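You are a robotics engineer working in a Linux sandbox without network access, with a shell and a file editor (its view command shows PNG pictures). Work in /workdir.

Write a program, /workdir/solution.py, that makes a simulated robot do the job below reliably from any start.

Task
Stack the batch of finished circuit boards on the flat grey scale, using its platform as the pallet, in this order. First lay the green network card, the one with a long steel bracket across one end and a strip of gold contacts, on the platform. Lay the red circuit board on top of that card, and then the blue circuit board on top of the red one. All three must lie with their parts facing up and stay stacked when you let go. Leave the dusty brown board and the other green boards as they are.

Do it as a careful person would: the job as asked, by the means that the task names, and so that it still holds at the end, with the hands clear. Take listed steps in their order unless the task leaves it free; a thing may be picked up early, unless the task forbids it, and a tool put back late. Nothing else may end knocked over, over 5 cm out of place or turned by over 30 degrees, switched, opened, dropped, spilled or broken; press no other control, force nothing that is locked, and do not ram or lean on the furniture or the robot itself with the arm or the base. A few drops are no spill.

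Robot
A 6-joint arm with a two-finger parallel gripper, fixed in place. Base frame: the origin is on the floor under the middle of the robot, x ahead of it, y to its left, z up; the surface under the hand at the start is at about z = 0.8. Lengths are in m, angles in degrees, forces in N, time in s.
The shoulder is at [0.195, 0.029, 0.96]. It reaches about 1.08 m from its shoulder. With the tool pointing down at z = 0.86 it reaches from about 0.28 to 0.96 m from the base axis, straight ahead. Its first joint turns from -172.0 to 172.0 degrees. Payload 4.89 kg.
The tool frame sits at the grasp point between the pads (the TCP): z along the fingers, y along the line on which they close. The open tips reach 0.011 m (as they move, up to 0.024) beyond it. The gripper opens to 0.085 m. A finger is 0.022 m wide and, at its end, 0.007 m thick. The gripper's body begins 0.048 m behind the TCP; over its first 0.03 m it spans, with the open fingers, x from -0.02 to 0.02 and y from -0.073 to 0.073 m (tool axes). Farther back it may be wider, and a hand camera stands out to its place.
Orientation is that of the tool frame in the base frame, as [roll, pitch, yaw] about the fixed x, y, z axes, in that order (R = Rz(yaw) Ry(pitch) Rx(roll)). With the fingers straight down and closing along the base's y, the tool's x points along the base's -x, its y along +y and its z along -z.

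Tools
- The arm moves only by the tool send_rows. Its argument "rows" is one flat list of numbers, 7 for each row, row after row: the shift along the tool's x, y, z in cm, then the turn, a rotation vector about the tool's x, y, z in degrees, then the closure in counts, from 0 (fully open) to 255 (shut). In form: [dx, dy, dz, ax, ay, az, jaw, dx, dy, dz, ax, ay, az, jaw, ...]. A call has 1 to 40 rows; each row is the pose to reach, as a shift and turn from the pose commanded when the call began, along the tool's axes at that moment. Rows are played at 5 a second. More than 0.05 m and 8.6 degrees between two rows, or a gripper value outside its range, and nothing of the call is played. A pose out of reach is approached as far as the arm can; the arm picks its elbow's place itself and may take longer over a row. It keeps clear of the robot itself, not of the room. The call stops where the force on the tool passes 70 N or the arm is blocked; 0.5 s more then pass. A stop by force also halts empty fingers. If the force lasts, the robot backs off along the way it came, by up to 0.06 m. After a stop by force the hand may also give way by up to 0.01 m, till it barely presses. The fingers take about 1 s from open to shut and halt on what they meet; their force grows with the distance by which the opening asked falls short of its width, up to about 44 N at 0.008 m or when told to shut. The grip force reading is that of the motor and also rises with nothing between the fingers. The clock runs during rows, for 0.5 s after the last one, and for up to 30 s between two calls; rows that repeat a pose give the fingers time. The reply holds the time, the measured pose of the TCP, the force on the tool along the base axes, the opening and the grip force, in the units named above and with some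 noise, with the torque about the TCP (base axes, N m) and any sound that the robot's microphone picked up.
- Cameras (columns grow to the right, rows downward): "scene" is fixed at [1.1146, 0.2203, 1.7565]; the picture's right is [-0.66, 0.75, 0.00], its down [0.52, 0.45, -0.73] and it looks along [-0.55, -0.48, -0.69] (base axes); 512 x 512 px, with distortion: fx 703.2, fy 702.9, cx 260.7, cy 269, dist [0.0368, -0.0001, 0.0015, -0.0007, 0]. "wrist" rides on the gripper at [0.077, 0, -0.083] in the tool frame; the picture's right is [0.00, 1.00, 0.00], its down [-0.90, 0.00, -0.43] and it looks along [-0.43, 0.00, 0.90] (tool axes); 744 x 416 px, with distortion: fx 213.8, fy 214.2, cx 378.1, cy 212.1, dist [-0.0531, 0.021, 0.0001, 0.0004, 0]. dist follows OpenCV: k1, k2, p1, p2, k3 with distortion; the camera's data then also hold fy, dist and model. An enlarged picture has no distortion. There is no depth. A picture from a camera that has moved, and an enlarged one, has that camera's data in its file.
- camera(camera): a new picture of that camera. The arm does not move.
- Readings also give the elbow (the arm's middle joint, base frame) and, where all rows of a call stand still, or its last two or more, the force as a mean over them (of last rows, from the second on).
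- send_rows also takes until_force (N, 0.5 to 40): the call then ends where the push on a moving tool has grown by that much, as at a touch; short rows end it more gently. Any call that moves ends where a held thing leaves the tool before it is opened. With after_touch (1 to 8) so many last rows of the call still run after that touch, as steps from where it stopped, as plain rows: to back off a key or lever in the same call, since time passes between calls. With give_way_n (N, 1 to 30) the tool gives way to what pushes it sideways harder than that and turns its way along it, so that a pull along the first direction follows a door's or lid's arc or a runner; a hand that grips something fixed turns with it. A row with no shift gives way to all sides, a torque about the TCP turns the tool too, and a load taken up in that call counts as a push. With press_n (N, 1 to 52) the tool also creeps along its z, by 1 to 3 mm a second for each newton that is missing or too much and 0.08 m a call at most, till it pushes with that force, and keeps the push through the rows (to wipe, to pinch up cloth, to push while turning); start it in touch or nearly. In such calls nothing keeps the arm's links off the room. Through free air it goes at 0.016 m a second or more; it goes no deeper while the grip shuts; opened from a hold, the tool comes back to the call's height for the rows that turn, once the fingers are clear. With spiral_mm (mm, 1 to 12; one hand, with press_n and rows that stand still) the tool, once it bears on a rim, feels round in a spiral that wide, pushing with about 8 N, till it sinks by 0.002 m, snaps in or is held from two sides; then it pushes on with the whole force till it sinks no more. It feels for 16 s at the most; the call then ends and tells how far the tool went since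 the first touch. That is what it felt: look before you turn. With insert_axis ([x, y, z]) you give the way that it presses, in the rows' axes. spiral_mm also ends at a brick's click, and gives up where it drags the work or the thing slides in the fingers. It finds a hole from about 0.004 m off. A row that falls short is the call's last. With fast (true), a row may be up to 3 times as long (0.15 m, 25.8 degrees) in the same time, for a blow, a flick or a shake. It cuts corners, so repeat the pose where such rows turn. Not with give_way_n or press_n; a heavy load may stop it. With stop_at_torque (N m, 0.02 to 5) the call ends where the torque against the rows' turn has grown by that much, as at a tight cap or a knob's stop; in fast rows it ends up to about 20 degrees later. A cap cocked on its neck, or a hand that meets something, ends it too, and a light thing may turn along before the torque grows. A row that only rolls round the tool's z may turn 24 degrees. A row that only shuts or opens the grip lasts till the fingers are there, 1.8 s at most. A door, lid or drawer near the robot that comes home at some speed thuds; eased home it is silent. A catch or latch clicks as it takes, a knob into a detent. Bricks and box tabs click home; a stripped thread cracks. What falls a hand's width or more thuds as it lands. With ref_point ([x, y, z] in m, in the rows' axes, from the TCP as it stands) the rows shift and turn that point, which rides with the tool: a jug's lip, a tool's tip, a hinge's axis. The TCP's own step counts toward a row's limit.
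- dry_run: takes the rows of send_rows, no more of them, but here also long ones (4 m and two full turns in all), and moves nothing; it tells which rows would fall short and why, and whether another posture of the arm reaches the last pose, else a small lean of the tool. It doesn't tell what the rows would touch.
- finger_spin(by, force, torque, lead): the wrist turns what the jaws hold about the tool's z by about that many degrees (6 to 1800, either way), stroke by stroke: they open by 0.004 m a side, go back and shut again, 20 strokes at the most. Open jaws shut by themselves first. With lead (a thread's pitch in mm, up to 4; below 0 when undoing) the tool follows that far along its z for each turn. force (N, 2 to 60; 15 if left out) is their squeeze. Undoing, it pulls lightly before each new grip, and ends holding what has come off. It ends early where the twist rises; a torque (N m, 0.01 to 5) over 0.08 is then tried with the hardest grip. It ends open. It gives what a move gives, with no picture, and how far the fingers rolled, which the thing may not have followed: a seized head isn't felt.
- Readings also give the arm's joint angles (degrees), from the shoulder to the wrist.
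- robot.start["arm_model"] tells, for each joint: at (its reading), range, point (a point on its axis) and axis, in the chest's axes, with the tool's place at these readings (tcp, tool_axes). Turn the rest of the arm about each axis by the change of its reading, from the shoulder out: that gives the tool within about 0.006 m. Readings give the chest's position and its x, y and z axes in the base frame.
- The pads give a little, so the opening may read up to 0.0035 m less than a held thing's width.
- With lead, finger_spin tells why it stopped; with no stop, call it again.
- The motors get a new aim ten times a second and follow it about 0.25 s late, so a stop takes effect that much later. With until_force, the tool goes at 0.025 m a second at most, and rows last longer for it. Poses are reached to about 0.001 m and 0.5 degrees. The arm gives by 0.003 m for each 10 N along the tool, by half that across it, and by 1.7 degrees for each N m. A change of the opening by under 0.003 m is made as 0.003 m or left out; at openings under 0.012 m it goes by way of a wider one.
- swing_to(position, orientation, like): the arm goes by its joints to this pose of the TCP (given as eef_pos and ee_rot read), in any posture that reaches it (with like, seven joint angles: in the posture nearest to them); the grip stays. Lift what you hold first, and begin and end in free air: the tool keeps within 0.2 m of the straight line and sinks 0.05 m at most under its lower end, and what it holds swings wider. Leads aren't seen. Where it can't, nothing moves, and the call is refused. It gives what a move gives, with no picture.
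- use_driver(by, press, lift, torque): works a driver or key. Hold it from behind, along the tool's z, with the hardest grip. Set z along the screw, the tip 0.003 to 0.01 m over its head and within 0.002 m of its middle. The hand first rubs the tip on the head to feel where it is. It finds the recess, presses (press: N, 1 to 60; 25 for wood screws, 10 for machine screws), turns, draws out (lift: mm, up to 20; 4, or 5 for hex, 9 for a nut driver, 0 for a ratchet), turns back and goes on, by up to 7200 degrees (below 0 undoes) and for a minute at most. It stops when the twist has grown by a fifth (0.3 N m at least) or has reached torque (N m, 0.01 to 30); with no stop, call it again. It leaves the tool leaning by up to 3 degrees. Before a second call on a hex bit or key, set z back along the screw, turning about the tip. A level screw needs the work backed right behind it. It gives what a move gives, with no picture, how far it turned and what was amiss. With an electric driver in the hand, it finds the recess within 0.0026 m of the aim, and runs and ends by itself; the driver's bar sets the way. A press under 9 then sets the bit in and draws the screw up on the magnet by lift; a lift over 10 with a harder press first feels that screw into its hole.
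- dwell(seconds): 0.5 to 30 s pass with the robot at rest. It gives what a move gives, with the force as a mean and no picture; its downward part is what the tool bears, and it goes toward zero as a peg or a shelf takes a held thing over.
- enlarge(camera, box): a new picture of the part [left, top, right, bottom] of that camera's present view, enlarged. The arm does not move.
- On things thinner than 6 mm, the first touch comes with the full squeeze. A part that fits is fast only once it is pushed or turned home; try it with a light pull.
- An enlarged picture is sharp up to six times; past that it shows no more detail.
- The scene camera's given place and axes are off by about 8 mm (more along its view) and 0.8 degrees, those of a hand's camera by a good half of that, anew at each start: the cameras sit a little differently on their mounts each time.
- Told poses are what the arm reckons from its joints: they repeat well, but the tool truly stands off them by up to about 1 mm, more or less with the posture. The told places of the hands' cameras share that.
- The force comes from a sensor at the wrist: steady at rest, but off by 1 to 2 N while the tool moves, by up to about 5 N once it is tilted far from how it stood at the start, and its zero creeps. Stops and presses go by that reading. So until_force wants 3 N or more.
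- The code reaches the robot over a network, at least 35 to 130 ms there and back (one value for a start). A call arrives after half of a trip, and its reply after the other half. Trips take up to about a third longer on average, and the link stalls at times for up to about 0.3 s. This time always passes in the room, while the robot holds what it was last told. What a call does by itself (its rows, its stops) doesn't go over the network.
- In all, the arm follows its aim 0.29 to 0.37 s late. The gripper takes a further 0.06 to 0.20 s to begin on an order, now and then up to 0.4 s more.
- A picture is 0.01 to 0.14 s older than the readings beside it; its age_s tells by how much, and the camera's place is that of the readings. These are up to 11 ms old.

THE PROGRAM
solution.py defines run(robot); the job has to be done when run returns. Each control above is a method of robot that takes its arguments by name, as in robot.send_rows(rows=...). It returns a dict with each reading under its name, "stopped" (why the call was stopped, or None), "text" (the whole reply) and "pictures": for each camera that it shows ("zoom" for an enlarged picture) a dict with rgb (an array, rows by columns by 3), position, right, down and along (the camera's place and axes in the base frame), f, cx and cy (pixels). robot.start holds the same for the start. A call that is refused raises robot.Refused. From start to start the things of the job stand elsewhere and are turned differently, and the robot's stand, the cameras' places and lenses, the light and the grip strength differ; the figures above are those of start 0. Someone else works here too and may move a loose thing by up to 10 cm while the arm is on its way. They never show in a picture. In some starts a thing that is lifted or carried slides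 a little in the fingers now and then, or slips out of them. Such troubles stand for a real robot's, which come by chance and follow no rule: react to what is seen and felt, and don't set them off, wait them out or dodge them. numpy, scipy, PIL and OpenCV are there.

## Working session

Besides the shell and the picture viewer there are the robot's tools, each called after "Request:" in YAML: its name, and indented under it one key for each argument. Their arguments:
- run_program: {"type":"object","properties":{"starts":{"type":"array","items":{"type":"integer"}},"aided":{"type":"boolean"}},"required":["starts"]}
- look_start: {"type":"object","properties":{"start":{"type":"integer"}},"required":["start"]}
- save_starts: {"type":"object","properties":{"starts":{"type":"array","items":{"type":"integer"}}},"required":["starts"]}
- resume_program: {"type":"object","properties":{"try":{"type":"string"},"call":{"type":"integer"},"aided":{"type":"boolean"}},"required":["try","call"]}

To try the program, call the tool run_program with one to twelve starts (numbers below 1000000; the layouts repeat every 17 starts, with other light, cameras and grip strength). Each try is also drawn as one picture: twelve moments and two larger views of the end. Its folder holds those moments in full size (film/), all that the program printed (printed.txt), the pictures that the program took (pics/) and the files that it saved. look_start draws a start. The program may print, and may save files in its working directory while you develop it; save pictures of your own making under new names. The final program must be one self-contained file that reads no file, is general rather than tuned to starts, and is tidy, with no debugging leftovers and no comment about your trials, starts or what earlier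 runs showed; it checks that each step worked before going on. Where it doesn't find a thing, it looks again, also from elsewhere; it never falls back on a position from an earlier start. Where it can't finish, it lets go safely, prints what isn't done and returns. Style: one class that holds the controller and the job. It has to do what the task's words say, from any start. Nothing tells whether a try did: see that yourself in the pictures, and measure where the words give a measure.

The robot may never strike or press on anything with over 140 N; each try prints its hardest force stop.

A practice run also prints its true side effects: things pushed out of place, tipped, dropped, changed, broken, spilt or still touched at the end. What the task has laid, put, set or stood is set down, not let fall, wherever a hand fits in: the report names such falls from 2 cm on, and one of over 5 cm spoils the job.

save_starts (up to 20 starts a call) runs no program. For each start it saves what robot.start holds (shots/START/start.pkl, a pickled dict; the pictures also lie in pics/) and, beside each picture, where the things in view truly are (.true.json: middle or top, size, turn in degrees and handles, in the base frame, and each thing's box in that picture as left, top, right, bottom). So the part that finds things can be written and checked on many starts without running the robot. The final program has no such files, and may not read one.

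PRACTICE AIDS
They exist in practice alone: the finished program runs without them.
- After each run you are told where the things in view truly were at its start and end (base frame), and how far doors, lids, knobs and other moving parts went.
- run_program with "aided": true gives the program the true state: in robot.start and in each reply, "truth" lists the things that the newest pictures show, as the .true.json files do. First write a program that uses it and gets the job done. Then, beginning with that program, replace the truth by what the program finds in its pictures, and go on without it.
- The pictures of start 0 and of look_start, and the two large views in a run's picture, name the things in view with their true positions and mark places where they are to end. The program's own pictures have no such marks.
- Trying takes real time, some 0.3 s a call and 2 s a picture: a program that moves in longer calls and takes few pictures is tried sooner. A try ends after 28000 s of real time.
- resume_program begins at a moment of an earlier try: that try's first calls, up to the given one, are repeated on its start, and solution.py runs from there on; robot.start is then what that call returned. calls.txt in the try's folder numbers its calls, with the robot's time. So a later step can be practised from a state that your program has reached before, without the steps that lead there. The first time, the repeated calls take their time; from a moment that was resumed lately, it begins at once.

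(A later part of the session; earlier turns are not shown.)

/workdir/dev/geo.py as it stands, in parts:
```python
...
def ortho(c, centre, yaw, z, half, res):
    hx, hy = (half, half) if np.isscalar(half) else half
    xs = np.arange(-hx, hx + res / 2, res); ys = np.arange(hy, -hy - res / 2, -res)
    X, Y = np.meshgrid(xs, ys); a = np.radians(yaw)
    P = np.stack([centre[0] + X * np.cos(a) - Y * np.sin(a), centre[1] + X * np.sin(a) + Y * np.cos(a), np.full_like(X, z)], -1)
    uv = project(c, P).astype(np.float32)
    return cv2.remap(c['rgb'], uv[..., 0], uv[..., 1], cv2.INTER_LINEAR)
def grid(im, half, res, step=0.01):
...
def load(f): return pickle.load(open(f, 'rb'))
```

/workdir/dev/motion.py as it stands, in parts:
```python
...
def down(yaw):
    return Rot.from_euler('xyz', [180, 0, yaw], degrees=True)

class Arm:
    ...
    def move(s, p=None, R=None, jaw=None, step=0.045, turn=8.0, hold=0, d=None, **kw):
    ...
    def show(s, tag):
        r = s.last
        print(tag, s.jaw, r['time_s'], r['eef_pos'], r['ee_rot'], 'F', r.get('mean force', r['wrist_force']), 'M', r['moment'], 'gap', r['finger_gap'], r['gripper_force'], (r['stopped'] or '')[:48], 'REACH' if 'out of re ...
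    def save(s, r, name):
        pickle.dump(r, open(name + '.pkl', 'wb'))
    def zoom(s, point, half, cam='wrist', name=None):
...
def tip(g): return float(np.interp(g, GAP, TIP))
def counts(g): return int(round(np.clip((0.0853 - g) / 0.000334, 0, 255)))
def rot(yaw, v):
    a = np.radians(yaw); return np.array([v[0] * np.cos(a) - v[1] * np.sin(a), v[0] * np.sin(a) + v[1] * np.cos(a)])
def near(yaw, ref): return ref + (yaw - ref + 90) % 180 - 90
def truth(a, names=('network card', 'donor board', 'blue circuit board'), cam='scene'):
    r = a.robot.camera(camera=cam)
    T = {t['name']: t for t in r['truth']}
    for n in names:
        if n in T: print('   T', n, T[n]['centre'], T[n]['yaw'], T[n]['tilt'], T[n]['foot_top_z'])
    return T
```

```bash
cd /workdir; cat runs/005_start0/printed.txt | cut -c1-200
```

```text
   T donor board [0.177, -0.592, 0.805] 74.0 0 [0.8, 0.81]
== 0.078 0.0 0.012
   T donor board [0.177, -0.592, 0.805] 74.0 0 [0.8, 0.81]
touch 22 6.9 [0.177, -0.5925, 0.8149] [-179.9, 0.2, 73.9] F [-0.3, 0.7, 1.4] M [-0.07, -0.04, 0.0] gap 0.0784 0.3 stopped in row 6: the force on the tool changed  
back 22 8.2 [0.1772, -0.5925, 0.8178] [-179.8, 0.1, 73.9] F [-0.1, 0.45, 0.21] M [-0.08, 0.0, -0.02] gap 0.0784 0.0  
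close 82 10.2 [0.1781, -0.5931, 0.8201] [179.8, 0.3, 74.5] F [1.59, 0.08, 4.16] M [-0.16, -0.2, 0.02] gap 0.0588 2.5  
hold 82 11.7 [0.1779, -0.5931, 0.8201] [179.8, 0.3, 74.5] F [1.1, 0.15, 5.3] M [-0.1, -0.22, 0.02] gap 0.0588 1.9  
lift 82 13.2 [0.1772, -0.5922, 0.833] [-179.8, 0.2, 74.4] F [-0.8, 0.1, 0.5] M [0.0, -0.12, -0.03] gap 0.0584 0.0  
   T donor board [0.203, -0.662, 0.805] 76.0 0 [0.8, 0.81]
hold 82 14.9 [0.1772, -0.5922, 0.8329] [-179.8, 0.1, 74.4] F [-0.62, 0.13, 0.2] M [-0.02, -0.1, -0.02] gap 0.0584 0.1  
down 82 16.8 [0.1771, -0.5924, 0.8208] [-179.9, 0.2, 74.4] F [-0.8, 0.2, 1.0] M [-0.06, -0.08, -0.02] gap 0.0584 0.1 stopped in row 7: the force on the tool changed  
== 0.078 -0.001 0.012
   T donor board [0.203, -0.662, 0.805] 76.0 0 [0.8, 0.81]
touch 22 22.9 [0.2026, -0.6623, 0.8135] [-180.0, 0.1, 75.8] F [0.1, 0.2, 0.9] M [-0.04, 0.02, -0.01] gap 0.0784 0.4 stopped in row 7: the force on the tool changed  
back 22 24.2 [0.2025, -0.6622, 0.8153] [179.9, 0.2, 75.8] F [-0.15, 0.22, 0.39] M [-0.08, -0.04, -0.01] gap 0.0784 0.0  
close 82 27.0 [0.2012, -0.6631, 0.8218] [179.3, 0.1, 75.8] F [-4.61, 1.36, 11.65] M [-0.14, -0.31, -0.05] gap 0.0576 0.1  
hold 82 28.3 [0.2018, -0.6631, 0.8219] [179.2, 0.2, 75.8] F [-2.47, 0.05, 12.96] M [-0.12, -0.48, -0.01] gap 0.0572 7.4  
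lift 82 29.8 [0.2029, -0.6623, 0.83] [-179.9, 0.0, 75.8] F [-0.1, 0.2, -0.2] M [-0.03, -0.01, -0.03] gap 0.0568 5.6  
   T donor board [0.207, -0.662, 0.813] 77.0 2 [0.806, 0.819]
hold 82 31.6 [0.2029, -0.6624, 0.8303] [180.0, 0.0, 75.8] F [-0.19, -0.02, -0.33] M [-0.02, -0.02, -0.02] gap 0.0568 5.3  
down 82 33.1 [0.2027, -0.6626, 0.8233] [180.0, 0.0, 75.8] F [-0.1, -0.1, 1.0] M [0.01, -0.06, -0.01] gap 0.0568 5.3 stopped in row 5: the force on the tool changed  
== 0.078 -0.002 0.012
   T donor board [0.207, -0.662, 0.805] 77.0 0 [0.8, 0.81]
touch 22 39.2 [0.2076, -0.6621, 0.8135] [-179.9, -0.1, 77.2] F [0.2, 0.2, 1.4] M [-0.07, 0.0, 0.01] gap 0.0784 0.7 stopped in row 7: the force on the tool changed  
back 22 40.5 [0.2069, -0.6624, 0.814] [180.0, 0.0, 77.2] F [-0.3, 0.48, 0.44] M [-0.08, -0.09, 0.0] gap 0.078 0.1  
close 82 42.4 [0.2059, -0.663, 0.8199] [-179.9, 0.5, 77.1] F [-2.68, 1.13, 9.67] M [-0.06, -0.02, -0.01] gap 0.0612 16.8  
hold 82 43.8 [0.2059, -0.6631, 0.8201] [179.9, 0.4, 77.1] F [-2.0, 1.74, 12.39] M [-0.09, 0.13, -0.04] gap 0.0612 20.3  
lift 82 45.1 [0.2072, -0.6621, 0.8284] [179.8, -0.1, 77.0] F [-0.1, 0.0, -0.4] M [0.01, -0.02, -0.02] gap 0.0572 0.1 stopped in row 4: the held thing left the tool;  
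   T donor board [0.211, -0.662, 0.805] 77.0 0 [0.8, 0.81]
hold 82 46.9 [0.2072, -0.6621, 0.8284] [179.8, -0.1, 77.0] F [-0.09, -0.02, -0.21] M [0.0, 0.0, -0.02] gap 0.0576 0.0  
down 82 48.3 [0.2073, -0.6622, 0.8229] [179.8, -0.1, 77.0] F [-0.4, 0.3, 0.2] M [-0.04, -0.04, 0.0] gap 0.0576 0.1 stopped in row 4: the force on the tool changed  
== 0.078 -0.003 0.012
   T donor board [0.211, -0.662, 0.805] 77.0 0 [0.8, 0.81]
touch 22 54.6 [0.211, -0.6618, 0.8135] [-179.9, 0.1, 77.0] F [0.0, 0.1, 1.8] M [0.0, 0.01, 0.01] gap 0.0784 0.0 stopped in row 7: the force on the tool changed  
back 22 55.9 [0.211, -0.6618, 0.8135] [-179.9, 0.1, 77.0] F [-0.27, -0.16, 1.28] M [0.01, -0.01, 0.0] gap 0.0784 0.6  
close 82 58.2 [0.2097, -0.6627, 0.8199] [180.0, 0.2, 76.8] F [-2.51, 1.35, 12.03] M [0.03, 0.23, -0.01] gap 0.0612 21.3  
hold 82 59.5 [0.2099, -0.6628, 0.8199] [180.0, 0.2, 76.8] F [-2.26, 0.61, 14.68] M [0.02, 0.21, -0.03] gap 0.0612 20.9  
lift 82 61.3 [0.211, -0.6624, 0.8274] [179.7, -0.2, 76.9] F [-0.1, 0.4, 0.2] M [-0.05, -0.01, -0.02] gap 0.0636 1.4 stopped in row 4: the held thing left the tool;  
   T donor board [0.215, -0.663, 0.805] 77.0 0 [0.8, 0.81]
hold 82 63.0 [0.2109, -0.6623, 0.8273] [179.7, -0.2, 76.9] F [-0.09, 0.12, 0.2] M [-0.01, 0.0, -0.02] gap 0.0576 0.1  
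down 82 64.4 [0.2107, -0.6624, 0.8228] [179.6, -0.2, 76.9] F [-0.4, 0.4, 0.6] M [-0.07, -0.03, -0.01] gap 0.0576 0.0 stopped in row 4: the force on the tool changed  
== 0.078 0 0.004
   T donor board [0.215, -0.663, 0.805] 77.0 0 [0.8, 0.81]
touch 22 70.3 [0.2157, -0.6632, 0.8133] [-179.9, 0.1, 76.9] F [-0.5, 0.2, 1.6] M [-0.02, -0.03, 0.02] gap 0.0784 0.1 stopped in row 7: the force on the tool changed  
back 22 71.6 [0.2151, -0.6638, 0.8162] [179.8, -0.3, 76.9] F [-0.27, 0.3, 0.45] M [-0.04, -0.05, -0.02] gap 0.0784 0.0  
close 58 73.7 [0.2152, -0.6637, 0.8186] [-179.9, 0.0, 76.8] F [-0.95, 0.35, 4.27] M [-0.03, 0.02, 0.0] gap 0.0664 0.1  
hold 58 75.0 [0.2152, -0.6637, 0.8186] [-179.9, 0.0, 76.8] F [-0.4, 0.1, 4.51] M [-0.02, 0.0, -0.01] gap 0.0664 0.5  
lift 58 76.5 [0.2156, -0.6634, 0.831] [-179.9, -0.1, 76.8] F [-0.4, 0.3, 0.5] M [-0.04, -0.06, -0.02] gap 0.066 0.0  
   T donor board [0.216, -0.663, 0.805] 77.0 0 [0.8, 0.81]
hold 58 78.3 [0.2156, -0.6635, 0.8311] [-179.9, -0.1, 76.8] F [-0.44, 0.19, 0.36] M [-0.04, -0.05, -0.02] gap 0.066 0.0  
down 58 80.3 [0.2148, -0.6631, 0.8186] [-180.0, -0.1, 76.8] F [-0.1, 0.3, 1.1] M [-0.07, -0.02, 0.01] gap 0.0664 0.2 stopped in row 7: the force on the tool changed  
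== 0.078 -0.001 0.004
   T donor board [0.216, -0.663, 0.805] 77.0 0 [0.8, 0.81]
touch 22 86.8 [0.2162, -0.6631, 0.8134] [-179.9, -0.1, 77.3] F [-0.1, 0.0, 1.9] M [-0.02, -0.01, -0.01] gap 0.0784 0.0 stopped in row 7: the force on the tool changed  
back 22 88.1 [0.2162, -0.663, 0.8152] [180.0, -0.1, 77.3] F [-0.19, 0.4, 0.71] M [-0.04, -0.02, 0.0] gap 0.0784 0.1  
close 58 89.8 [0.2157, -0.664, 0.8192] [-179.9, 0.2, 76.8] F [-1.71, 2.34, 6.57] M [-0.03, -0.04, -0.03] gap 0.0636 4.7  
hold 58 91.1 [0.2158, -0.664, 0.8192] [-179.9, 0.2, 76.8] F [-1.93, 0.62, 7.95] M [-0.04, 0.0, -0.03] gap 0.0636 4.9  
lift 58 92.3 [0.2164, -0.6634, 0.8272] [180.0, 0.1, 76.8] F [-0.3, 0.2, 0.1] M [-0.02, -0.03, -0.02] gap 0.0656 0.0 stopped in row 4: the held thing left the tool;  
   T donor board [0.218, -0.664, 0.805] 77.0 0 [0.8, 0.81]
hold 58 94.1 [0.2164, -0.6636, 0.8274] [180.0, 0.1, 76.8] F [-0.26, 0.18, -0.06] M [-0.02, -0.05, -0.02] gap 0.0656 0.1  
down 58 95.7 [0.2165, -0.6638, 0.8189] [180.0, 0.1, 76.8] F [-0.2, 0.0, 1.0] M [-0.02, -0.04, -0.01] gap 0.0656 0.1 stopped in row 5: the force on the tool changed  
== 0.078 -0.002 0.004
   T donor board [0.218, -0.664, 0.805] 77.0 0 [0.8, 0.81]
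touch 22 101.6 [0.2181, -0.6643, 0.8133] [-179.9, 0.0, 76.9] F [0.0, -0.3, 1.3] M [-0.03, 0.02, 0.03] gap 0.0784 0.3 stopped in row 7: the force on the tool changed  
back 22 102.9 [0.2178, -0.664, 0.8141] [180.0, 0.0, 76.9] F [-0.19, 0.45, 0.6] M [-0.08, 0.02, 0.0] gap 0.0784 0.1  
close 58 105.0 [0.2178, -0.6644, 0.8187] [-179.9, 0.4, 77.3] F [-1.28, 0.71, 8.1] M [-0.02, 0.02, -0.01] gap 0.0648 3.4  
hold 58 106.3 [0.2179, -0.6644, 0.8187] [-179.9, 0.4, 77.3] F [-1.14, 0.37, 9.54] M [-0.02, 0.02, -0.01] gap 0.0648 3.5  
lift 58 107.5 [0.2179, -0.6643, 0.828] [-179.9, 0.2, 77.3] F [0.1, 0.1, 0.3] M [-0.02, 0.02, -0.02] gap 0.0643 0.1 stopped in row 4: the held thing left the tool;  
   T donor board [0.219, -0.664, 0.805] 77.0 0 [0.8, 0.81]
hold 58 109.3 [0.2179, -0.6643, 0.8281] [-179.9, 0.2, 77.3] F [-0.01, 0.07, 0.31] M [-0.01, 0.01, -0.03] gap 0.0643 0.1  
down 58 111.0 [0.218, -0.6647, 0.8193] [-179.9, 0.1, 77.3] F [-0.2, -0.4, 1.2] M [0.02, -0.05, 0.0] gap 0.0643 0.1 stopped in row 6: the force on the tool changed  
== 0.078 0.0005 0.004
   T donor board [0.219, -0.664, 0.805] 77.0 0 [0.8, 0.81]
touch 22 116.9 [0.2189, -0.664, 0.8136] [-180.0, -0.1, 76.9] F [-0.2, 0.0, 1.8] M [-0.04, 0.02, -0.01] gap 0.0784 0.1 stopped in row 7: the force on the tool changed  
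back 22 118.3 [0.219, -0.664, 0.8164] [179.9, -0.1, 76.9] F [-0.58, 0.23, 0.7] M [0.02, -0.1, -0.01] gap 0.0784 0.1  
close 58 120.2 [0.2188, -0.6641, 0.8183] [-179.9, -0.1, 76.9] F [-1.13, 0.59, 3.49] M [0.02, 0.03, -0.03] gap 0.0668 0.8  
hold 58 121.5 [0.2188, -0.6642, 0.8183] [-179.9, -0.1, 76.9] F [-1.04, 0.51, 4.27] M [0.02, 0.02, -0.03] gap 0.0668 1.5  
lift 58 123.0 [0.2189, -0.6639, 0.8315] [179.9, -0.2, 76.9] F [0.2, 0.3, 0.0] M [-0.04, 0.02, -0.02] gap 0.0664 0.0  
   T donor board [0.219, -0.664, 0.805] 77.0 0 [0.8, 0.81]
hold 58 124.8 [0.2189, -0.664, 0.8315] [179.9, -0.1, 76.9] F [-0.02, 0.29, -0.05] M [-0.03, 0.02, -0.02] gap 0.0664 0.2  
down 58 126.8 [0.2189, -0.6643, 0.8187] [179.9, -0.1, 76.9] F [-0.2, 0.2, 1.2] M [-0.06, -0.02, 0.01] gap 0.0664 0.0 stopped in row 7: the force on the tool changed  
```

```bash
cd /workdir && cat >> dev/motion.py <<'EOF'
import builtins
def print(*a):
    with open('log.txt', 'a') as f: builtins.print(*a, file=f)
EOF
cat dev/motion.py > solution.py; cat >> solution.py <<'EOF'

def brief(a):
    r = a.last
    return f"z {r['eef_pos'][2]:.4f} F {r.get('mean force', r['wrist_force'])[2]:.1f} gap {r['finger_gap']*1000:.1f} g {r['gripper_force']}"
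def run(robot):
    a = Arm(robot); a.verbose = False
    name = 'donor board'; width = 0.070
    t = truth(a, [name])[name]
    a.move([*t['centre'][:2], 0.88], down(near(t['yaw'], 135)))
    a.move([*t['centre'][:2], 0.83], down(near(t['yaw'], 135)), hold=3)
    a.move([*t['centre'][:2], 0.86], down(near(t['yaw'], 135)), hold=3)
    k = 0
    for dz, jaw in [(0, 44), (0, 46), (0, 48), (0, 50), (0, 52), (-0.001, 46), (-0.001, 48), (-0.001, 50), (-0.001, 52), (-0.002, 48), (-0.002, 51)]:
        pre = 0.078
        t = truth(a, [], 'wrist')[name]; xy = t['centre'][:2]; yaw = near(t['yaw'], 135)
        a.move([*xy, 0.826], down(yaw), jaw=counts(pre), hold=2)
        a.move([*xy, 0.80], down(yaw), step=0.003, until_force=3); s = 'touch ' + brief(a)
        a.move(d=[0, 0, tip(width) - tip(pre) + dz], hold=2); s += ' | back %.4f' % a.p[2]
        a.move(jaw=jaw, hold=4); s += ' | close ' + brief(a)
        if k in (2, 4):
            a.zoom(a.p + a.R.apply([0.011, 0.035, 0.016]), 0.03, name=f'r{k}'); a.zoom(a.p + a.R.apply([0.011, -0.035, 0.016]), 0.03, name=f'l{k}')
        a.move(d=[0, 0, 0.015], step=0.005, hold=3); s += ' | lift ' + brief(a)
        t2 = truth(a, [], 'wrist')[name]
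        print(dz, jaw, s, np.round(np.array(t2['centre']) - t['centre'], 3), t2['tilt'])
        a.move([*a.p[:2], 0.81], step=0.003, until_force=3)
        a.move(jaw=0, hold=2)
        a.move(d=[0, 0, 0.04]); k += 1
EOF
```

```text
(no output)
```

Request:
run_program:
  starts: [0]
  aided: true

```text
start 0: the program ran to its end; ended at 155 s after 118 calls; force stops 0; side effects: none; picture: runs/006_start0/film.png
truly, at the start (base frame, m): network card middle [0.82, -0.385, 0.811], turned -137.0 degrees; parts scale pan top [0.494, -0.239, 0.818], turned -135.0 degrees; donor board middle [0.177, -0.592, 0.805], turned 74.0 degrees; blue circuit board middle [0.447, -0.721, 0.805], turned 131.0 degrees; parts scale tare button middle [0.381, -0.204, 0.819], slid to -0.0 (shut 0.0, open 0.002); cell contact slider middle [0.453, -0.537, 0.839], slid to 0.0 (shut 0.0, open 0.007); cell tester load key middle [0.431, -0.585, 0.828], slid to -0.0 (shut 0.0, open 0.002); parts scale middle [0.481, -0.226, 0.809], turned -135.0 degrees; cell tester middle [0.456, -0.576, 0.821], turned -135.0 degrees; aa battery middle [0.377, -0.627, 0.807], turned -45.0 degrees; aa battery middle [0.358, -0.647, 0.807], turned -45.0 degrees; aa battery middle [0.338, -0.667, 0.807], turned -45.0 degrees; blue wire middle [0.643, -0.404, 0.804]; red wire middle [0.646, -0.388, 0.803]; black wire middle [0.65, -0.414, 0.808]; orange wire middle [0.652, -0.392, 0.805]
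truly, at the end (base frame, m): network card middle [0.82, -0.385, 0.811], turned -137.0 degrees; parts scale pan top [0.494, -0.239, 0.818], turned -135.0 degrees; donor board middle [0.224, -0.63, 0.805], turned 77.0 degrees; blue circuit board middle [0.447, -0.721, 0.805], turned 131.0 degrees; aa battery middle [0.338, -0.667, 0.807], turned -45.0 degrees; aa battery middle [0.358, -0.647, 0.807], turned -45.0 degrees; board with two cracked joints middle [0.279, -0.753, 0.805], turned -131.0 degrees; aa battery middle [0.377, -0.627, 0.807], turned -45.0 degrees; solder reel middle [0.184, -0.799, 0.812], turned -127.0 degrees; cell tester load key middle [0.431, -0.585, 0.828], slid to -0.0 (shut 0.0, open 0.002); brass tip cleaner middle [0.136, -0.85, 0.81], turned -135.0 degrees; brown circuit board middle [0.354, -0.827, 0.805], turned -135.0 degrees; cell tester middle [0.456, -0.576, 0.821], turned -135.0 degrees; cell contact slider middle [0.453, -0.537, 0.839], slid to 0.0 (shut 0.0, open 0.007); iron stand middle [0.198, -0.898, 0.825], turned -135.0 degrees; soldering iron middle [0.192, -0.904, 0.842], turned -135.0 degrees
truly, parts that move: parts scale tare button slides from 0 (shut) to 2 (open) mm: -0 at the start, -0 to -0 on the way, -0 at the end; cell contact slider slides from 0 (shut) to 7 (open) mm: 0 at the start, 0 to 0 on the way, 0 at the end; cell tester load key slides from 0 (shut) to 2 (open) mm: -0 at the start, -0 to -0 on the way, -0 at the end
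```

```bash
cd /workdir; cat runs/006_start0/log.txt | cut -c1-220;  python3 -c "
from PIL import Image
import pickle,glob
W=Image.new('RGB',(1488,417*2))
for i,n in enumerate(['l2','r2','l4','r4']):
    W.paste(Image.fromarray(pickle.load(open(f'runs/006_start0/{n}.pkl','rb'))['pictures']['zoom']['rgb']),((i%2)*744,(i//2)*417))
W.save('pics/a.png')
"
```

```text
   T donor board [0.177, -0.592, 0.805] 74.0 0 [0.8, 0.81]
0 44 touch z 0.8137 F 1.4 gap 78.4 g 0.4 | back 0.8156 | close z 0.8167 F 0.1 gap 70.4 g 0.0 | lift z 0.8308 F 0.1 gap 70.4 g 0.0 [0. 0. 0.] 0
0 46 touch z 0.8136 F 0.6 gap 78.4 g 0.7 | back 0.8160 | close z 0.8161 F 0.5 gap 70.4 g 0.1 | lift z 0.8310 F 0.0 gap 70.4 g 0.2 [0. 0. 0.] 0
0 48 touch z 0.8135 F 1.1 gap 78.4 g 0.6 | back 0.8162 | close z 0.8166 F 1.1 gap 69.6 g 0.1 | lift z 0.8311 F 0.0 gap 69.2 g 0.0 [0. 0. 0.] 0
0 50 touch z 0.8136 F 1.2 gap 78.4 g 0.3 | back 0.8160 | close z 0.8175 F 2.5 gap 68.4 g 0.6 | lift z 0.8313 F 0.6 gap 68.4 g 0.1 [0. 0. 0.] 0
0 52 touch z 0.8134 F 1.3 gap 78.4 g 0.4 | back 0.8162 | close z 0.8174 F 2.4 gap 68.4 g 0.6 | lift z 0.8307 F 0.1 gap 68.4 g 0.1 [0. 0. 0.] 0
-0.001 46 touch z 0.8134 F 1.8 gap 78.4 g 0.2 | back 0.8152 | close z 0.8160 F 2.5 gap 70.4 g 1.0 | lift z 0.8302 F 0.4 gap 70.4 g 0.2 [0. 0. 0.] 0
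-0.001 48 touch z 0.8135 F 1.2 gap 78.4 g 0.9 | back 0.8150 | close z 0.8164 F 2.5 gap 69.6 g 1.3 | lift z 0.8301 F 0.1 gap 69.2 g 0.0 [0. 0. 0.] 0
-0.001 50 touch z 0.8133 F 1.4 gap 78.4 g 0.8 | back 0.8153 | close z 0.8172 F 3.8 gap 68.4 g 0.9 | lift z 0.8298 F 0.7 gap 68.4 g 0.1 [0. 0. 0.] 0
-0.001 52 touch z 0.8135 F 2.0 gap 78.4 g 0.4 | back 0.8149 | close z 0.8171 F 3.5 gap 68.8 g 1.2 | lift z 0.8300 F -0.1 gap 68.4 g 0.1 [0. 0. 0.] 0
-0.002 48 touch z 0.8136 F 1.6 gap 78.4 g 0.6 | back 0.8144 | close z 0.8164 F 3.5 gap 69.6 g 1.4 | lift z 0.8290 F 0.5 gap 69.2 g 0.0 [0. 0. 0.] 0
-0.002 51 touch z 0.8135 F 1.3 gap 78.4 g 0.2 | back 0.8146 | close z 0.8169 F 4.5 gap 68.8 g 1.9 | lift z 0.8291 F 0.2 gap 68.4 g 0.0 [0. 0. 0.] 0
```

View /workdir/pics/a.png

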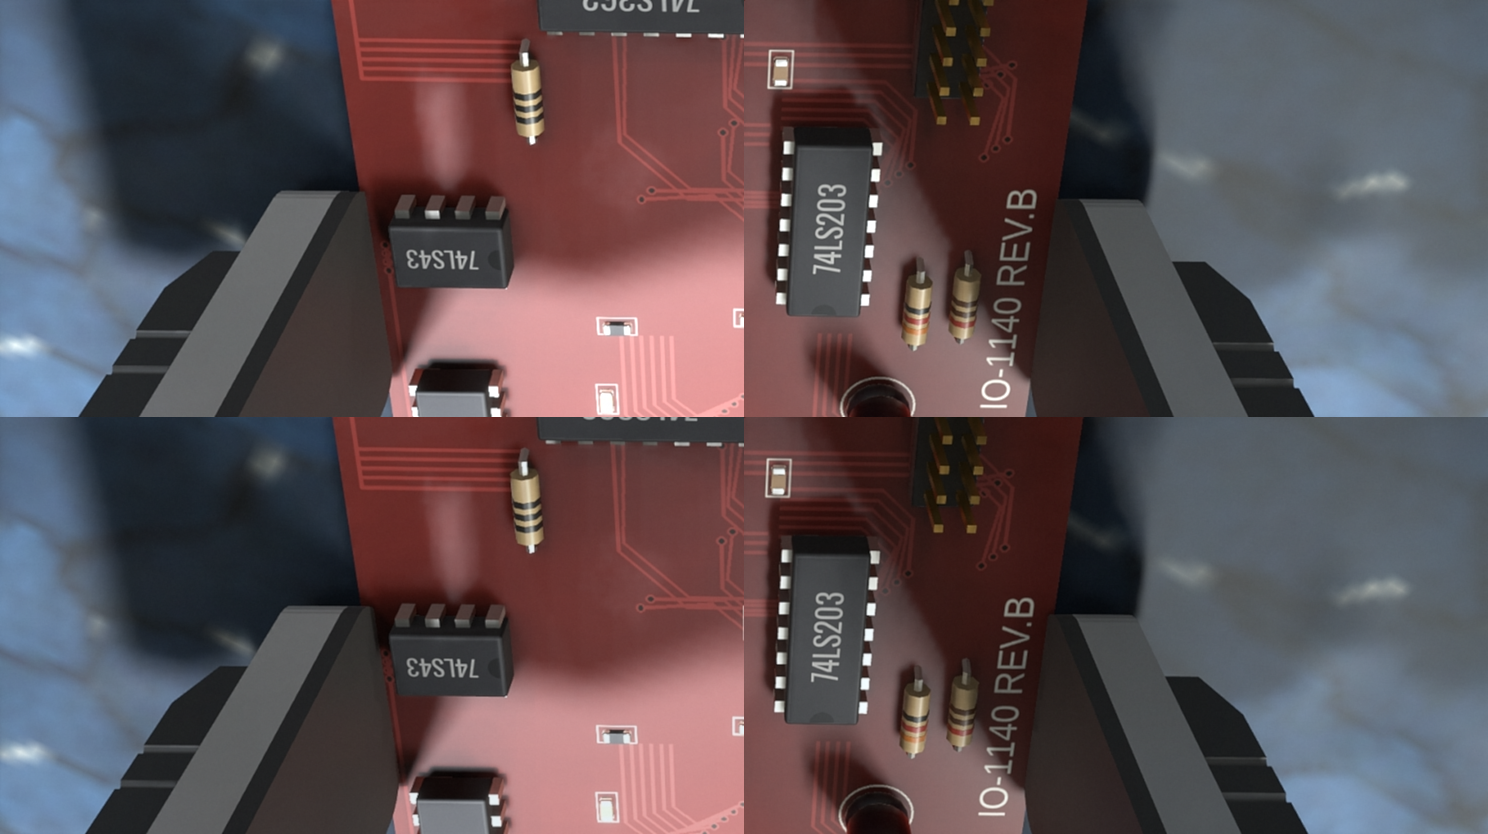

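```bash
cd /workdir && cat dev/motion.py > solution.py; cat >> solution.py <<'EOF'

def view(a, c, yaw, h, tilt=0, off=0.0):
    R = down(yaw) * Rot.from_euler('y', tilt, degrees=True)
    cam = np.array([c[0], c[1], 0.8]) - R.apply([-off, 0, 1.0]) * h
    p = cam - R.apply([0.077, 0, -0.083])
    a.move(p, R); a.move(p, R, hold=2)

def run(robot):
    a = Arm(robot); a.verbose = False
    name = 'donor board'
    t = truth(a, [name])[name]; c = t['centre']
    for i, (yaw, h, off) in enumerate([(135, 0.25, 0.0), (60, 0.2, 0.1), (210, 0.2, 0.1), (135, 0.17, 0.3)]):
        view(a, c, yaw, h, 0, off)
        a.save(robot.camera(camera='wrist'), f'cal{i}')
    for name, tag in [('donor board', 'red'), ('blue circuit board', 'blue')]:
        for k in range(2):
            t = truth(a, [name])[name]; c = t['centre']; y = near(t['yaw'] + 90, 135)
            a.move([a.p[0], a.p[1], 0.92]); a.move([c[0], c[1], 0.92], down(y))
            view(a, c, y, 0.19, 0, 0.0)
        a.save(a.zoom([c[0], c[1], 0.8], 0.075), f'{tag}_top')
        for j, dx in enumerate([-0.028, 0.028]):
            a.zoom([*(np.array(c[:2]) + rot(t['yaw'], [dx, 0])), 0.8], 0.065, name=f'{tag}_top{j}')
        view(a, c, y, 0.17, 0, 0.6); a.zoom([c[0], c[1], 0.8], 0.07, name=f'{tag}_obl')
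        view(a, c, y, 0.16, -30, 0.45); a.zoom([c[0], c[1], 0.8], 0.07, name=f'{tag}_obl2'); a.show('')
        a.move([a.p[0], a.p[1], 0.93], down(y))
EOF
```

```text
(no output)
```

Request:
run_program:
  starts: [0,3]
  aided: true

```text
start 0: the program ran to its end; ended at 56 s after 53 calls; force stops 0; side effects: none; picture: runs/007_start0/film.png
truly, at the start (base frame, m): network card middle [0.82, -0.385, 0.811], turned -137.0 degrees; parts scale pan top [0.494, -0.239, 0.818], turned -135.0 degrees; donor board middle [0.177, -0.592, 0.805], turned 74.0 degrees; blue circuit board middle [0.447, -0.721, 0.805], turned 131.0 degrees; parts scale tare button middle [0.381, -0.204, 0.819], slid to -0.0 (shut 0.0, open 0.002); cell contact slider middle [0.453, -0.537, 0.839], slid to 0.0 (shut 0.0, open 0.007); cell tester load key middle [0.431, -0.585, 0.828], slid to -0.0 (shut 0.0, open 0.002); parts scale middle [0.481, -0.226, 0.809], turned -135.0 degrees; cell tester middle [0.456, -0.576, 0.821], turned -135.0 degrees; aa battery middle [0.377, -0.627, 0.807], turned -45.0 degrees; aa battery middle [0.358, -0.647, 0.807], turned -45.0 degrees; aa battery middle [0.338, -0.667, 0.807], turned -45.0 degrees; blue wire middle [0.643, -0.404, 0.804]; red wire middle [0.646, -0.388, 0.803]; black wire middle [0.65, -0.414, 0.808]; orange wire middle [0.652, -0.392, 0.805]
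truly, at the end (base frame, m): network card middle [0.82, -0.385, 0.811], turned -137.0 degrees; parts scale pan top [0.494, -0.239, 0.818], turned -135.0 degrees; donor board middle [0.177, -0.592, 0.805], turned 74.0 degrees; blue circuit board middle [0.447, -0.721, 0.805], turned 131.0 degrees; brown circuit board middle [0.354, -0.827, 0.805], turned -135.0 degrees; aa battery middle [0.338, -0.667, 0.807], turned -45.0 degrees; aa battery middle [0.358, -0.647, 0.807], turned -45.0 degrees; aa battery middle [0.377, -0.627, 0.807], turned -45.0 degrees; cell tester load key middle [0.431, -0.585, 0.828], slid to -0.0 (shut 0.0, open 0.002); used cell box middle [0.543, -0.653, 0.821], turned -135.0 degrees; board with two cracked joints middle [0.279, -0.753, 0.805], turned -131.0 degrees; cell tester middle [0.456, -0.576, 0.821], turned -135.0 degrees; board preheater power switch middle [0.614, -0.724, 0.851], slid to 0.0 (shut 0.0, open 0.012); fume fan power switch middle [0.46, -0.94, 0.831], slid to 0.0 (shut 0.0, open 0.012); cell contact slider middle [0.453, -0.537, 0.839], slid to 0.0 (shut 0.0, open 0.007); board preheater middle [0.615, -0.799, 0.828], turned -135.0 degrees
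truly, parts that move: parts scale tare button slides from 0 (shut) to 2 (open) mm: -0 at the start, -0 to -0 on the way, -0 at the end; cell contact slider slides from 0 (shut) to 7 (open) mm: 0 at the start, 0 to 0 on the way, 0 at the end; cell tester load key slides from 0 (shut) to 2 (open) mm: -0 at the start, -0 to -0 on the way, -0 at the end; board preheater power switch slides from 0 (shut) to 12 (open) mm: 0 at the start, 0 to 0 on the way, 0 at the end; fume fan power switch slides from 0 (shut) to 12 (open) mm: 0 at the start, 0 to 0 on the way, 0 at the end

start 3: the program ran to its end; ended at 58 s after 53 calls; force stops 0; side effects: none; picture: runs/007_start3/film.png
truly, at the start (base frame, m): network card middle [0.82, -0.385, 0.811], turned -137.0 degrees; parts scale pan top [0.494, -0.239, 0.818], turned -135.0 degrees; donor board middle [0.268, -0.373, 0.805], turned 137.0 degrees; blue circuit board middle [0.424, -0.717, 0.805], turned 156.0 degrees; cell contact slider middle [0.453, -0.537, 0.839], slid to 0.0 (shut 0.0, open 0.007); parts scale tare button middle [0.381, -0.204, 0.819], slid to -0.0 (shut 0.0, open 0.002); parts scale middle [0.481, -0.226, 0.809], turned -135.0 degrees; cell tester load key middle [0.431, -0.585, 0.828], slid to -0.0 (shut 0.0, open 0.002); cell tester middle [0.456, -0.576, 0.821], turned -135.0 degrees; blue wire middle [0.643, -0.404, 0.804]; red wire middle [0.647, -0.388, 0.803]; aa battery middle [0.377, -0.627, 0.807], turned -45.0 degrees; black wire middle [0.65, -0.414, 0.808]; orange wire middle [0.652, -0.392, 0.805]; tin signal modulator middle [0.661, -0.368, 0.813], turned -143.0 degrees; black wire middle [0.657, -0.404, 0.807]
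truly, at the end (base frame, m): network card middle [0.82, -0.385, 0.811], turned -137.0 degrees; parts scale pan top [0.494, -0.239, 0.818], turned -135.0 degrees; donor board middle [0.268, -0.373, 0.805], turned 137.0 degrees; blue circuit board middle [0.424, -0.717, 0.805], turned 156.0 degrees; cell tester load key middle [0.431, -0.585, 0.828], slid to -0.0 (shut 0.0, open 0.002); aa battery middle [0.377, -0.627, 0.807], turned -45.0 degrees; aa battery middle [0.358, -0.647, 0.807], turned -45.0 degrees; aa battery middle [0.338, -0.667, 0.807], turned -45.0 degrees; used cell box middle [0.543, -0.653, 0.821], turned -135.0 degrees; cell tester middle [0.456, -0.576, 0.821], turned -135.0 degrees; sprung cell contact middle [0.459, -0.542, 0.836], slid to -0.0 (shut 0.0, open 0.004); cell contact slider middle [0.453, -0.537, 0.839], slid to 0.0 (shut 0.0, open 0.007); board preheater power switch middle [0.614, -0.724, 0.851], slid to 0.0 (shut 0.0, open 0.012); brown circuit board middle [0.354, -0.827, 0.805], turned -135.0 degrees; board with two cracked joints middle [0.279, -0.753, 0.805], turned -131.0 degrees; board preheater middle [0.615, -0.799, 0.828], turned -135.0 degrees
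truly, parts that move: cell contact slider slides from 0 (shut) to 7 (open) mm: 0 at the start, 0 to 0 on the way, 0 at the end; parts scale tare button slides from 0 (shut) to 2 (open) mm: -0 at the start, -0 to -0 on the way, -0 at the end; cell tester load key slides from 0 (shut) to 2 (open) mm: -0 at the start, -0 to -0 on the way, -0 at the end; board preheater power switch slides from 0 (shut) to 12 (open) mm: 0 at the start, 0 to 0 on the way, 0 at the end; fan rotor turns from 0 (shut) to 360 (open) degrees: -0 at the start, -0 to -0 on the way, -0 at the end; sprung cell contact slides from 0 (shut) to 4 (open) mm: -0 at the start, -0 to -0 on the way, -0 at the end
```

```bash
cd /workdir && cat >> dev/geo.py <<'EOF'

from scipy.spatial.transform import Rotation as Rot
from scipy.optimize import least_squares
def corrected(c, x):
    A = np.array([c['right'], c['down'], c['along']])
    u, _, vt = np.linalg.svd(A); A = u @ vt
    B = Rot.from_rotvec(x[3:]).as_matrix() @ A
    return dict(c, position=c['position'] + x[:3] @ A, right=B[0], down=B[1], along=B[2])
def calibrate(cams, centre, verbose=True):
    res, half = 0.0007, 0.17
    sift = cv2.SIFT_create(2500, contrastThreshold=0.02); feats = []
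    for c in cams:
        g = cv2.cvtColor(ortho(c, centre, 0, 0.8, half, res), cv2.COLOR_RGB2GRAY).astype(np.float32)
        m = np.zeros(c['rgb'].shape[:2], np.uint8); m[4:235, 4:-4] = 255
        m = ortho(dict(c, rgb=m), centre, 0, 0.8, half, res)
        d = g - cv2.GaussianBlur(g, (0, 0), 10); d /= np.sqrt(cv2.GaussianBlur(d * d, (0, 0), 20)) + 2
        k, des = sift.detectAndCompute(np.clip(128 + 40 * d, 0, 255).astype(np.uint8), cv2.erode(m, np.ones((9, 9), np.uint8)))
        p = np.array([q.pt for q in k]) - 0.25
        feats.append((np.c_[centre[0] - half + p[:, 0] * res, centre[1] + half - p[:, 1] * res, np.full(len(p), 0.8)], des))
    pairs = []
    for i in range(len(cams)):
        for j in range(i):
            near = (np.linalg.norm(feats[i][0][:, None] - feats[j][0][None], axis=2) < 0.03).astype(np.uint8)
            ms = [m[0] for m in cv2.BFMatcher().knnMatch(feats[i][1], feats[j][1], 2, mask=near) if len(m) == 2 and m[0].distance < 0.7 * m[1].distance]
            pairs.append((i, j, feats[i][0][[m.queryIdx for m in ms]], feats[j][0][[m.trainIdx for m in ms]]))
    def hit(c, P, x):
        d = corrected(c, x); A = np.array([c['right'], c['down'], c['along']])
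        r = ((P - c['position']) @ A.T) @ np.array([d['right'], d['down'], d['along']])
        return (d['position'] + r * ((0.8 - d['position'][2]) / r[:, 2:]))[:, :2]
    def f(x): return np.concatenate([(hit(cams[i], P, x) - hit(cams[j], Q, x)).ravel() for i, j, P, Q in pairs]) * 1000
    x = np.zeros(6)
    for s in (3, 1, 0.3):
        x = least_squares(f, x, loss='cauchy', f_scale=s, x_scale=0.005).x
    e = np.linalg.norm(f(x).reshape(-1, 2), axis=1)
    if verbose: print([len(p[2]) for p in pairs], np.round(x[:3] * 1000, 2), np.round(np.degrees(x[3:]), 2), 'med', np.median(e).round(2), (e < 1).mean().round(2))
    return x
EOF
python3 -c "
import sys; sys.path.insert(0,'dev')
from geo import *
from PIL import Image
import json
rows=[]
for s in [0,3]:
    D=f'runs/007_start{s}/'
    R=[load(D+f'cal{i}.pkl') for i in range(4)]
    cams=[r['pictures']['wrist'] for r in R]
    T={t['name']:t for t in json.load(open(f'shots/{s}/pics/000_scene.true.json'))['things']}
    x=calibrate(cams,T['donor board']['centre'])
    for sub in ([0,1,2],[1,2,3]): calibrate([cams[i] for i in sub],T['donor board']['centre'])
    np.save(D+'x.npy',x)
    ims=[]
    for tag,n in [('red','donor board'),('blue','blue circuit board')]:
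        c=corrected(load(D+tag+'_top.pkl')['pictures']['zoom'],x)
        ims.append(grid(ortho(c,T[n]['centre'],T[n]['yaw'],0.8016,(0.06,0.04),0.00016),(0.06,0.04),0.00016))
    rows.append(np.hstack(ims))
Image.fromarray(np.vstack(rows)).save('pics/a.png')
"
```

```text
[419, 505, 628, 704, 269, 287] [ 4.03  0.36 -4.69] [0.62 0.23 0.55] med 0.41 0.89
[419, 505, 628] [ 4.14  1.28 -5.32] [0.48 0.36 0.25] med 0.37 0.9
[628, 269, 287] [ 3.81 -0.18 -2.31] [0.56 0.09 0.82] med 0.39 0.89
[207, 172, 220, 166, 110, 116] [ 5.2  -2.92 -1.13] [0.49 0.27 0.05] med 0.68 0.69
[207, 172, 220] [ 4.97 -3.53 -0.26] [0.55 0.01 0.59] med 0.57 0.69
[220, 110, 116] [ 5.47 -2.75 -1.73] [ 0.51  0.5  -0.42] med 0.71 0.66
```

View /workdir/pics/a.png

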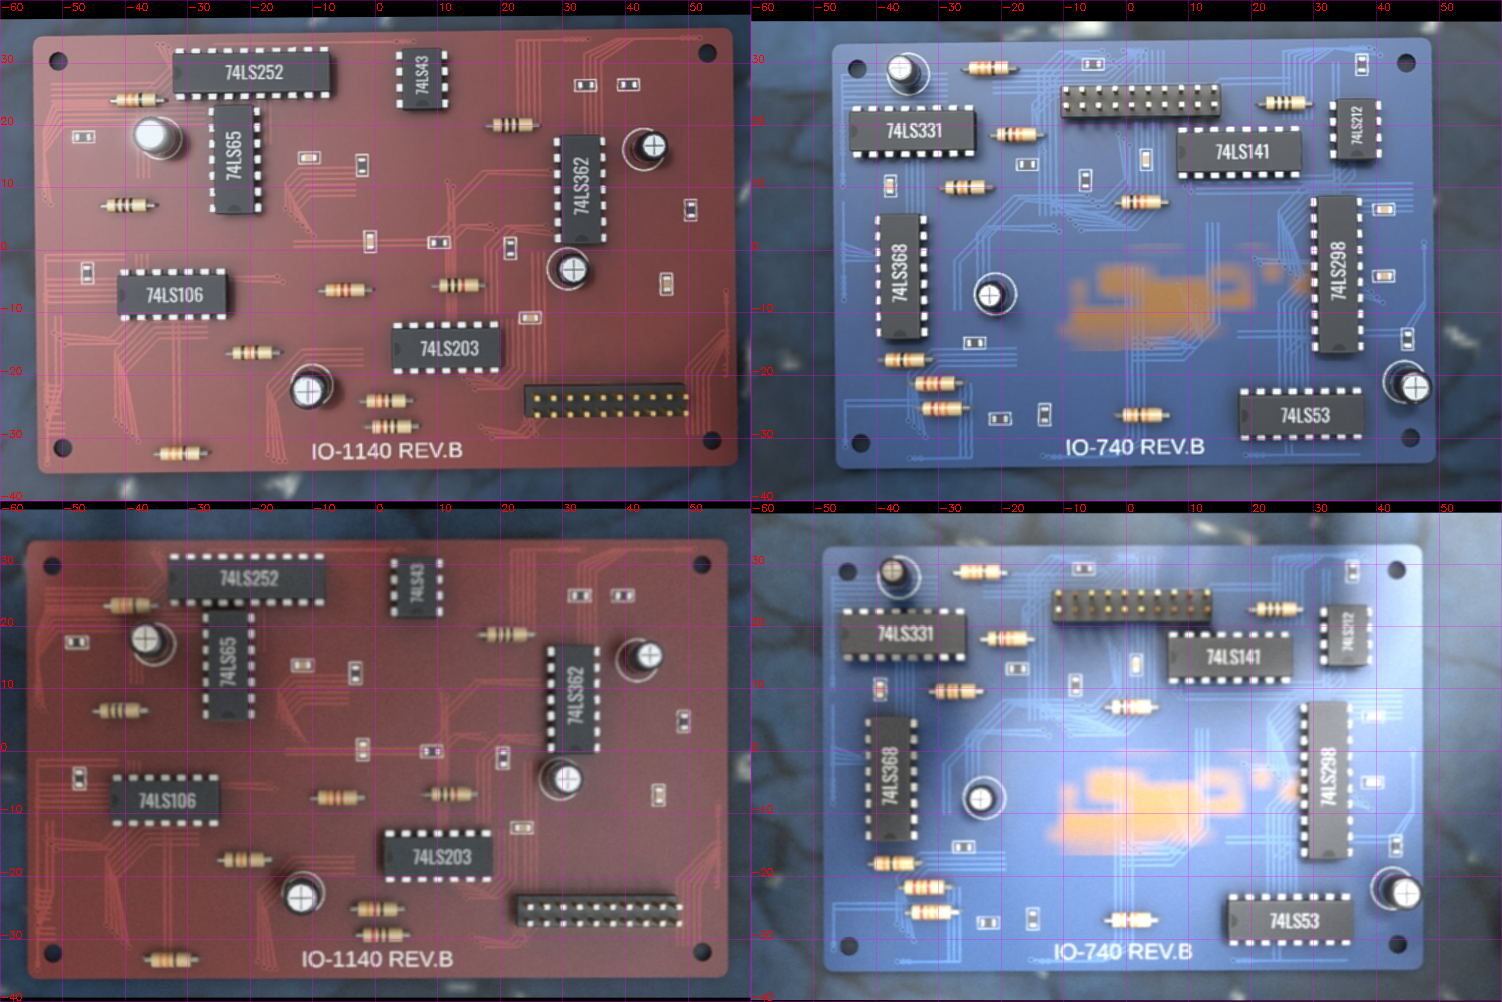

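```bash
cd /workdir && cat dev/motion.py > solution.py; cat >> solution.py <<'EOF'

def pick_cap(a, name, cap, shift, clear):
    for k in range(3):
        t = truth(a, [])[name]
        yaw = near(t['yaw'], 135); xy = np.array(t['centre'][:2]) + rot(t['yaw'], np.array(cap) + [shift, 0])
        a.move([a.p[0], a.p[1], max(a.p[2], 0.87)])
        a.move([*xy, 0.87], down(yaw), jaw=counts(0.016))
        a.move([*xy, 0.84], down(yaw), hold=3)
        t2 = truth(a, [name], 'wrist')[name]
        if np.linalg.norm(np.array(t2['centre']) - t['centre']) < 0.002: break
    a.move([*xy, 0.81], down(yaw), step=0.003, until_force=3); a.show('touch')
    a.move(d=[0, 0, clear], hold=2)
    a.save(a.robot.camera(camera='wrist'), name[:4] + '_pre')
    a.move(jaw=255, hold=4); a.show('close')
    a.move(d=[0, 0, 0.03], step=0.005, hold=3); a.show('lift')
    a.save(a.robot.camera(camera='wrist'), name[:4] + '_held')
    t = truth(a, [name], 'wrist')[name]
    return t

def put(a, name, to, toyaw):
    t = truth(a, [name], 'wrist')[name]
    yaw = a.last['ee_rot'][2]
    off = rot(-yaw, np.array(t['centre'][:2]) - a.p[:2]); dy = t['yaw'] - yaw
    y = near(toyaw - dy, 135)
    p = to - rot(y, off)
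    a.move([a.p[0], a.p[1], 0.885]); a.move([*p, 0.885], down(y)); a.move([*p, 0.875], down(y))
    truth(a, [name], 'wrist')
    a.move([*p, 0.84], down(y), step=0.003, until_force=3); a.show('put')
    truth(a, cam='wrist')
    a.move(jaw=counts(0.016), hold=3); a.show('open')
    a.move(d=[0, 0, 0.04], step=0.01)
    truth(a, cam='wrist')

def run(robot):
    a = Arm(robot); a.verbose = False
    T = {t['name']: t for t in robot.start['truth']}
    t = T['network card']; cy = t['yaw'] + 90
    xy = np.array(t['centre'][:2]) + rot(cy, [-0.002, -0.0112]); yaw = cy + 180
    pan = np.array(T['parts scale pan']['top'][:2])
    a.move([a.p[0], a.p[1], 0.9]); a.move([*xy, 0.88], down(yaw), jaw=counts(0.071)); a.move([*xy, 0.83], down(yaw))
    a.move([*xy, 0.80], down(yaw), step=0.004, until_force=4)
    a.move(d=[0, 0, 0.0035]); a.move(jaw=counts(0.045), hold=3); a.show('card')
    a.move(d=[0, 0, 0.06], step=0.01); a.move([*pan, 0.88]); a.move([*pan, 0.85]); a.move([*pan, 0.82], step=0.003, until_force=3)
    a.move(jaw=counts(0.072), hold=2); a.move(d=[0, 0, 0.05], step=0.01)
    t = truth(a)['network card']; cy = t['yaw'] + 90
    to = np.array(t['centre'][:2]) + rot(cy, [0.017, -0.010])
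    pick_cap(a, 'donor board', [-0.011, -0.0215], 0.0, 0.0005)
    put(a, 'donor board', to, cy)
    t = truth(a, [], 'wrist')['donor board']; to = np.array(t['centre'][:2]) + rot(cy, [-0.010, 0]); ry = t['yaw']
    pick_cap(a, 'blue circuit board', [-0.0225, -0.007], 0.003, 0.0007)
    put(a, 'blue circuit board', to, ry)
    a.move(d=[0, 0, 0.05])
    robot.dwell(seconds=3)
    truth(a)
    R = down(225) * Rot.from_euler('y', -55, degrees=True)
    look = R.apply([-0.3, 0, 0.95]); c = np.array([*to, 0.83])
    p = c - look * 0.22 - R.apply([0.077, 0, -0.083])
    a.move([p[0], p[1], 0.96], R); a.move([p[0], p[1], max(p[2], 0.87)], R)
    a.zoom(c, 0.1, name='stack')
    a.zoom(c, 0.1, 'scene', name='stack2')
EOF
```

```text
(no output)
```

Request:
run_program:
  starts: [0]
  aided: true

```text
start 0: the program ran to its end; ended at 81 s after 65 calls; force stops 0; side effects: none; picture: runs/008_start0/film.png
truly, at the start (base frame, m): network card middle [0.82, -0.385, 0.811], turned -137.0 degrees; parts scale pan top [0.494, -0.239, 0.818], turned -135.0 degrees; donor board middle [0.177, -0.592, 0.805], turned 74.0 degrees; blue circuit board middle [0.447, -0.721, 0.805], turned 131.0 degrees; parts scale tare button middle [0.381, -0.204, 0.819], slid to -0.0 (shut 0.0, open 0.002); cell contact slider middle [0.453, -0.537, 0.839], slid to 0.0 (shut 0.0, open 0.007); cell tester load key middle [0.431, -0.585, 0.828], slid to -0.0 (shut 0.0, open 0.002); parts scale middle [0.481, -0.226, 0.809], turned -135.0 degrees; cell tester middle [0.456, -0.576, 0.821], turned -135.0 degrees; aa battery middle [0.377, -0.627, 0.807], turned -45.0 degrees; aa battery middle [0.358, -0.647, 0.807], turned -45.0 degrees; aa battery middle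 [0.338, -0.667, 0.807], turned -45.0 degrees; blue wire middle [0.643, -0.404, 0.804]; red wire middle [0.646, -0.388, 0.803]; black wire middle [0.65, -0.414, 0.808]; orange wire middle [0.652, -0.392, 0.805]
truly, at the end (base frame, m): network card middle [0.505, -0.232, 0.827], turned -137.0 degrees; parts scale pan top [0.494, -0.239, 0.818], turned -135.0 degrees; donor board middle [0.509, -0.252, 0.837], turned 133.0 degrees; blue circuit board middle [0.503, -0.244, 0.847], turned 133.0 degrees; parts scale middle [0.481, -0.226, 0.809], turned -135.0 degrees; parts scale tare button middle [0.381, -0.204, 0.819], slid to -0.0 (shut 0.0, open 0.002); cell contact slider middle [0.453, -0.537, 0.839], slid to 0.0 (shut 0.0, open 0.007); red wire middle [0.646, -0.388, 0.803]; blue wire middle [0.643, -0.404, 0.804]; tin signal modulator middle [0.661, -0.368, 0.813], turned -143.0 degrees; orange wire middle [0.652, -0.392, 0.805]; black wire middle [0.65, -0.414, 0.808]; black wire middle [0.657, -0.405, 0.807]; cell tester middle [0.456, -0.576, 0.821], turned -135.0 degrees; cell tester load key middle [0.431, -0.585, 0.828], slid to -0.0 (shut 0.0, open 0.002); 20-pin memory chip marked 006 middle [0.71, -0.285, 0.805], turned -147.0 degrees
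truly, parts that move: parts scale tare button slides from 0 (shut) to 2 (open) mm: -0 at the start, -0 to -0 on the way, -0 at the end; cell contact slider slides from 0 (shut) to 7 (open) mm: 0 at the start, 0 to 0 on the way, 0 at the end; cell tester load key slides from 0 (shut) to 2 (open) mm: -0 at the start, -0 to -0 on the way, -0 at the end; board preheater power switch slides from 0 (shut) to 12 (open) mm: 0 at the start, 0 to 0 on the way, 0 at the end; fume fan power switch slides from 0 (shut) to 12 (open) mm: 0 at the start, 0 to 0 on the way, 0 at the end
```

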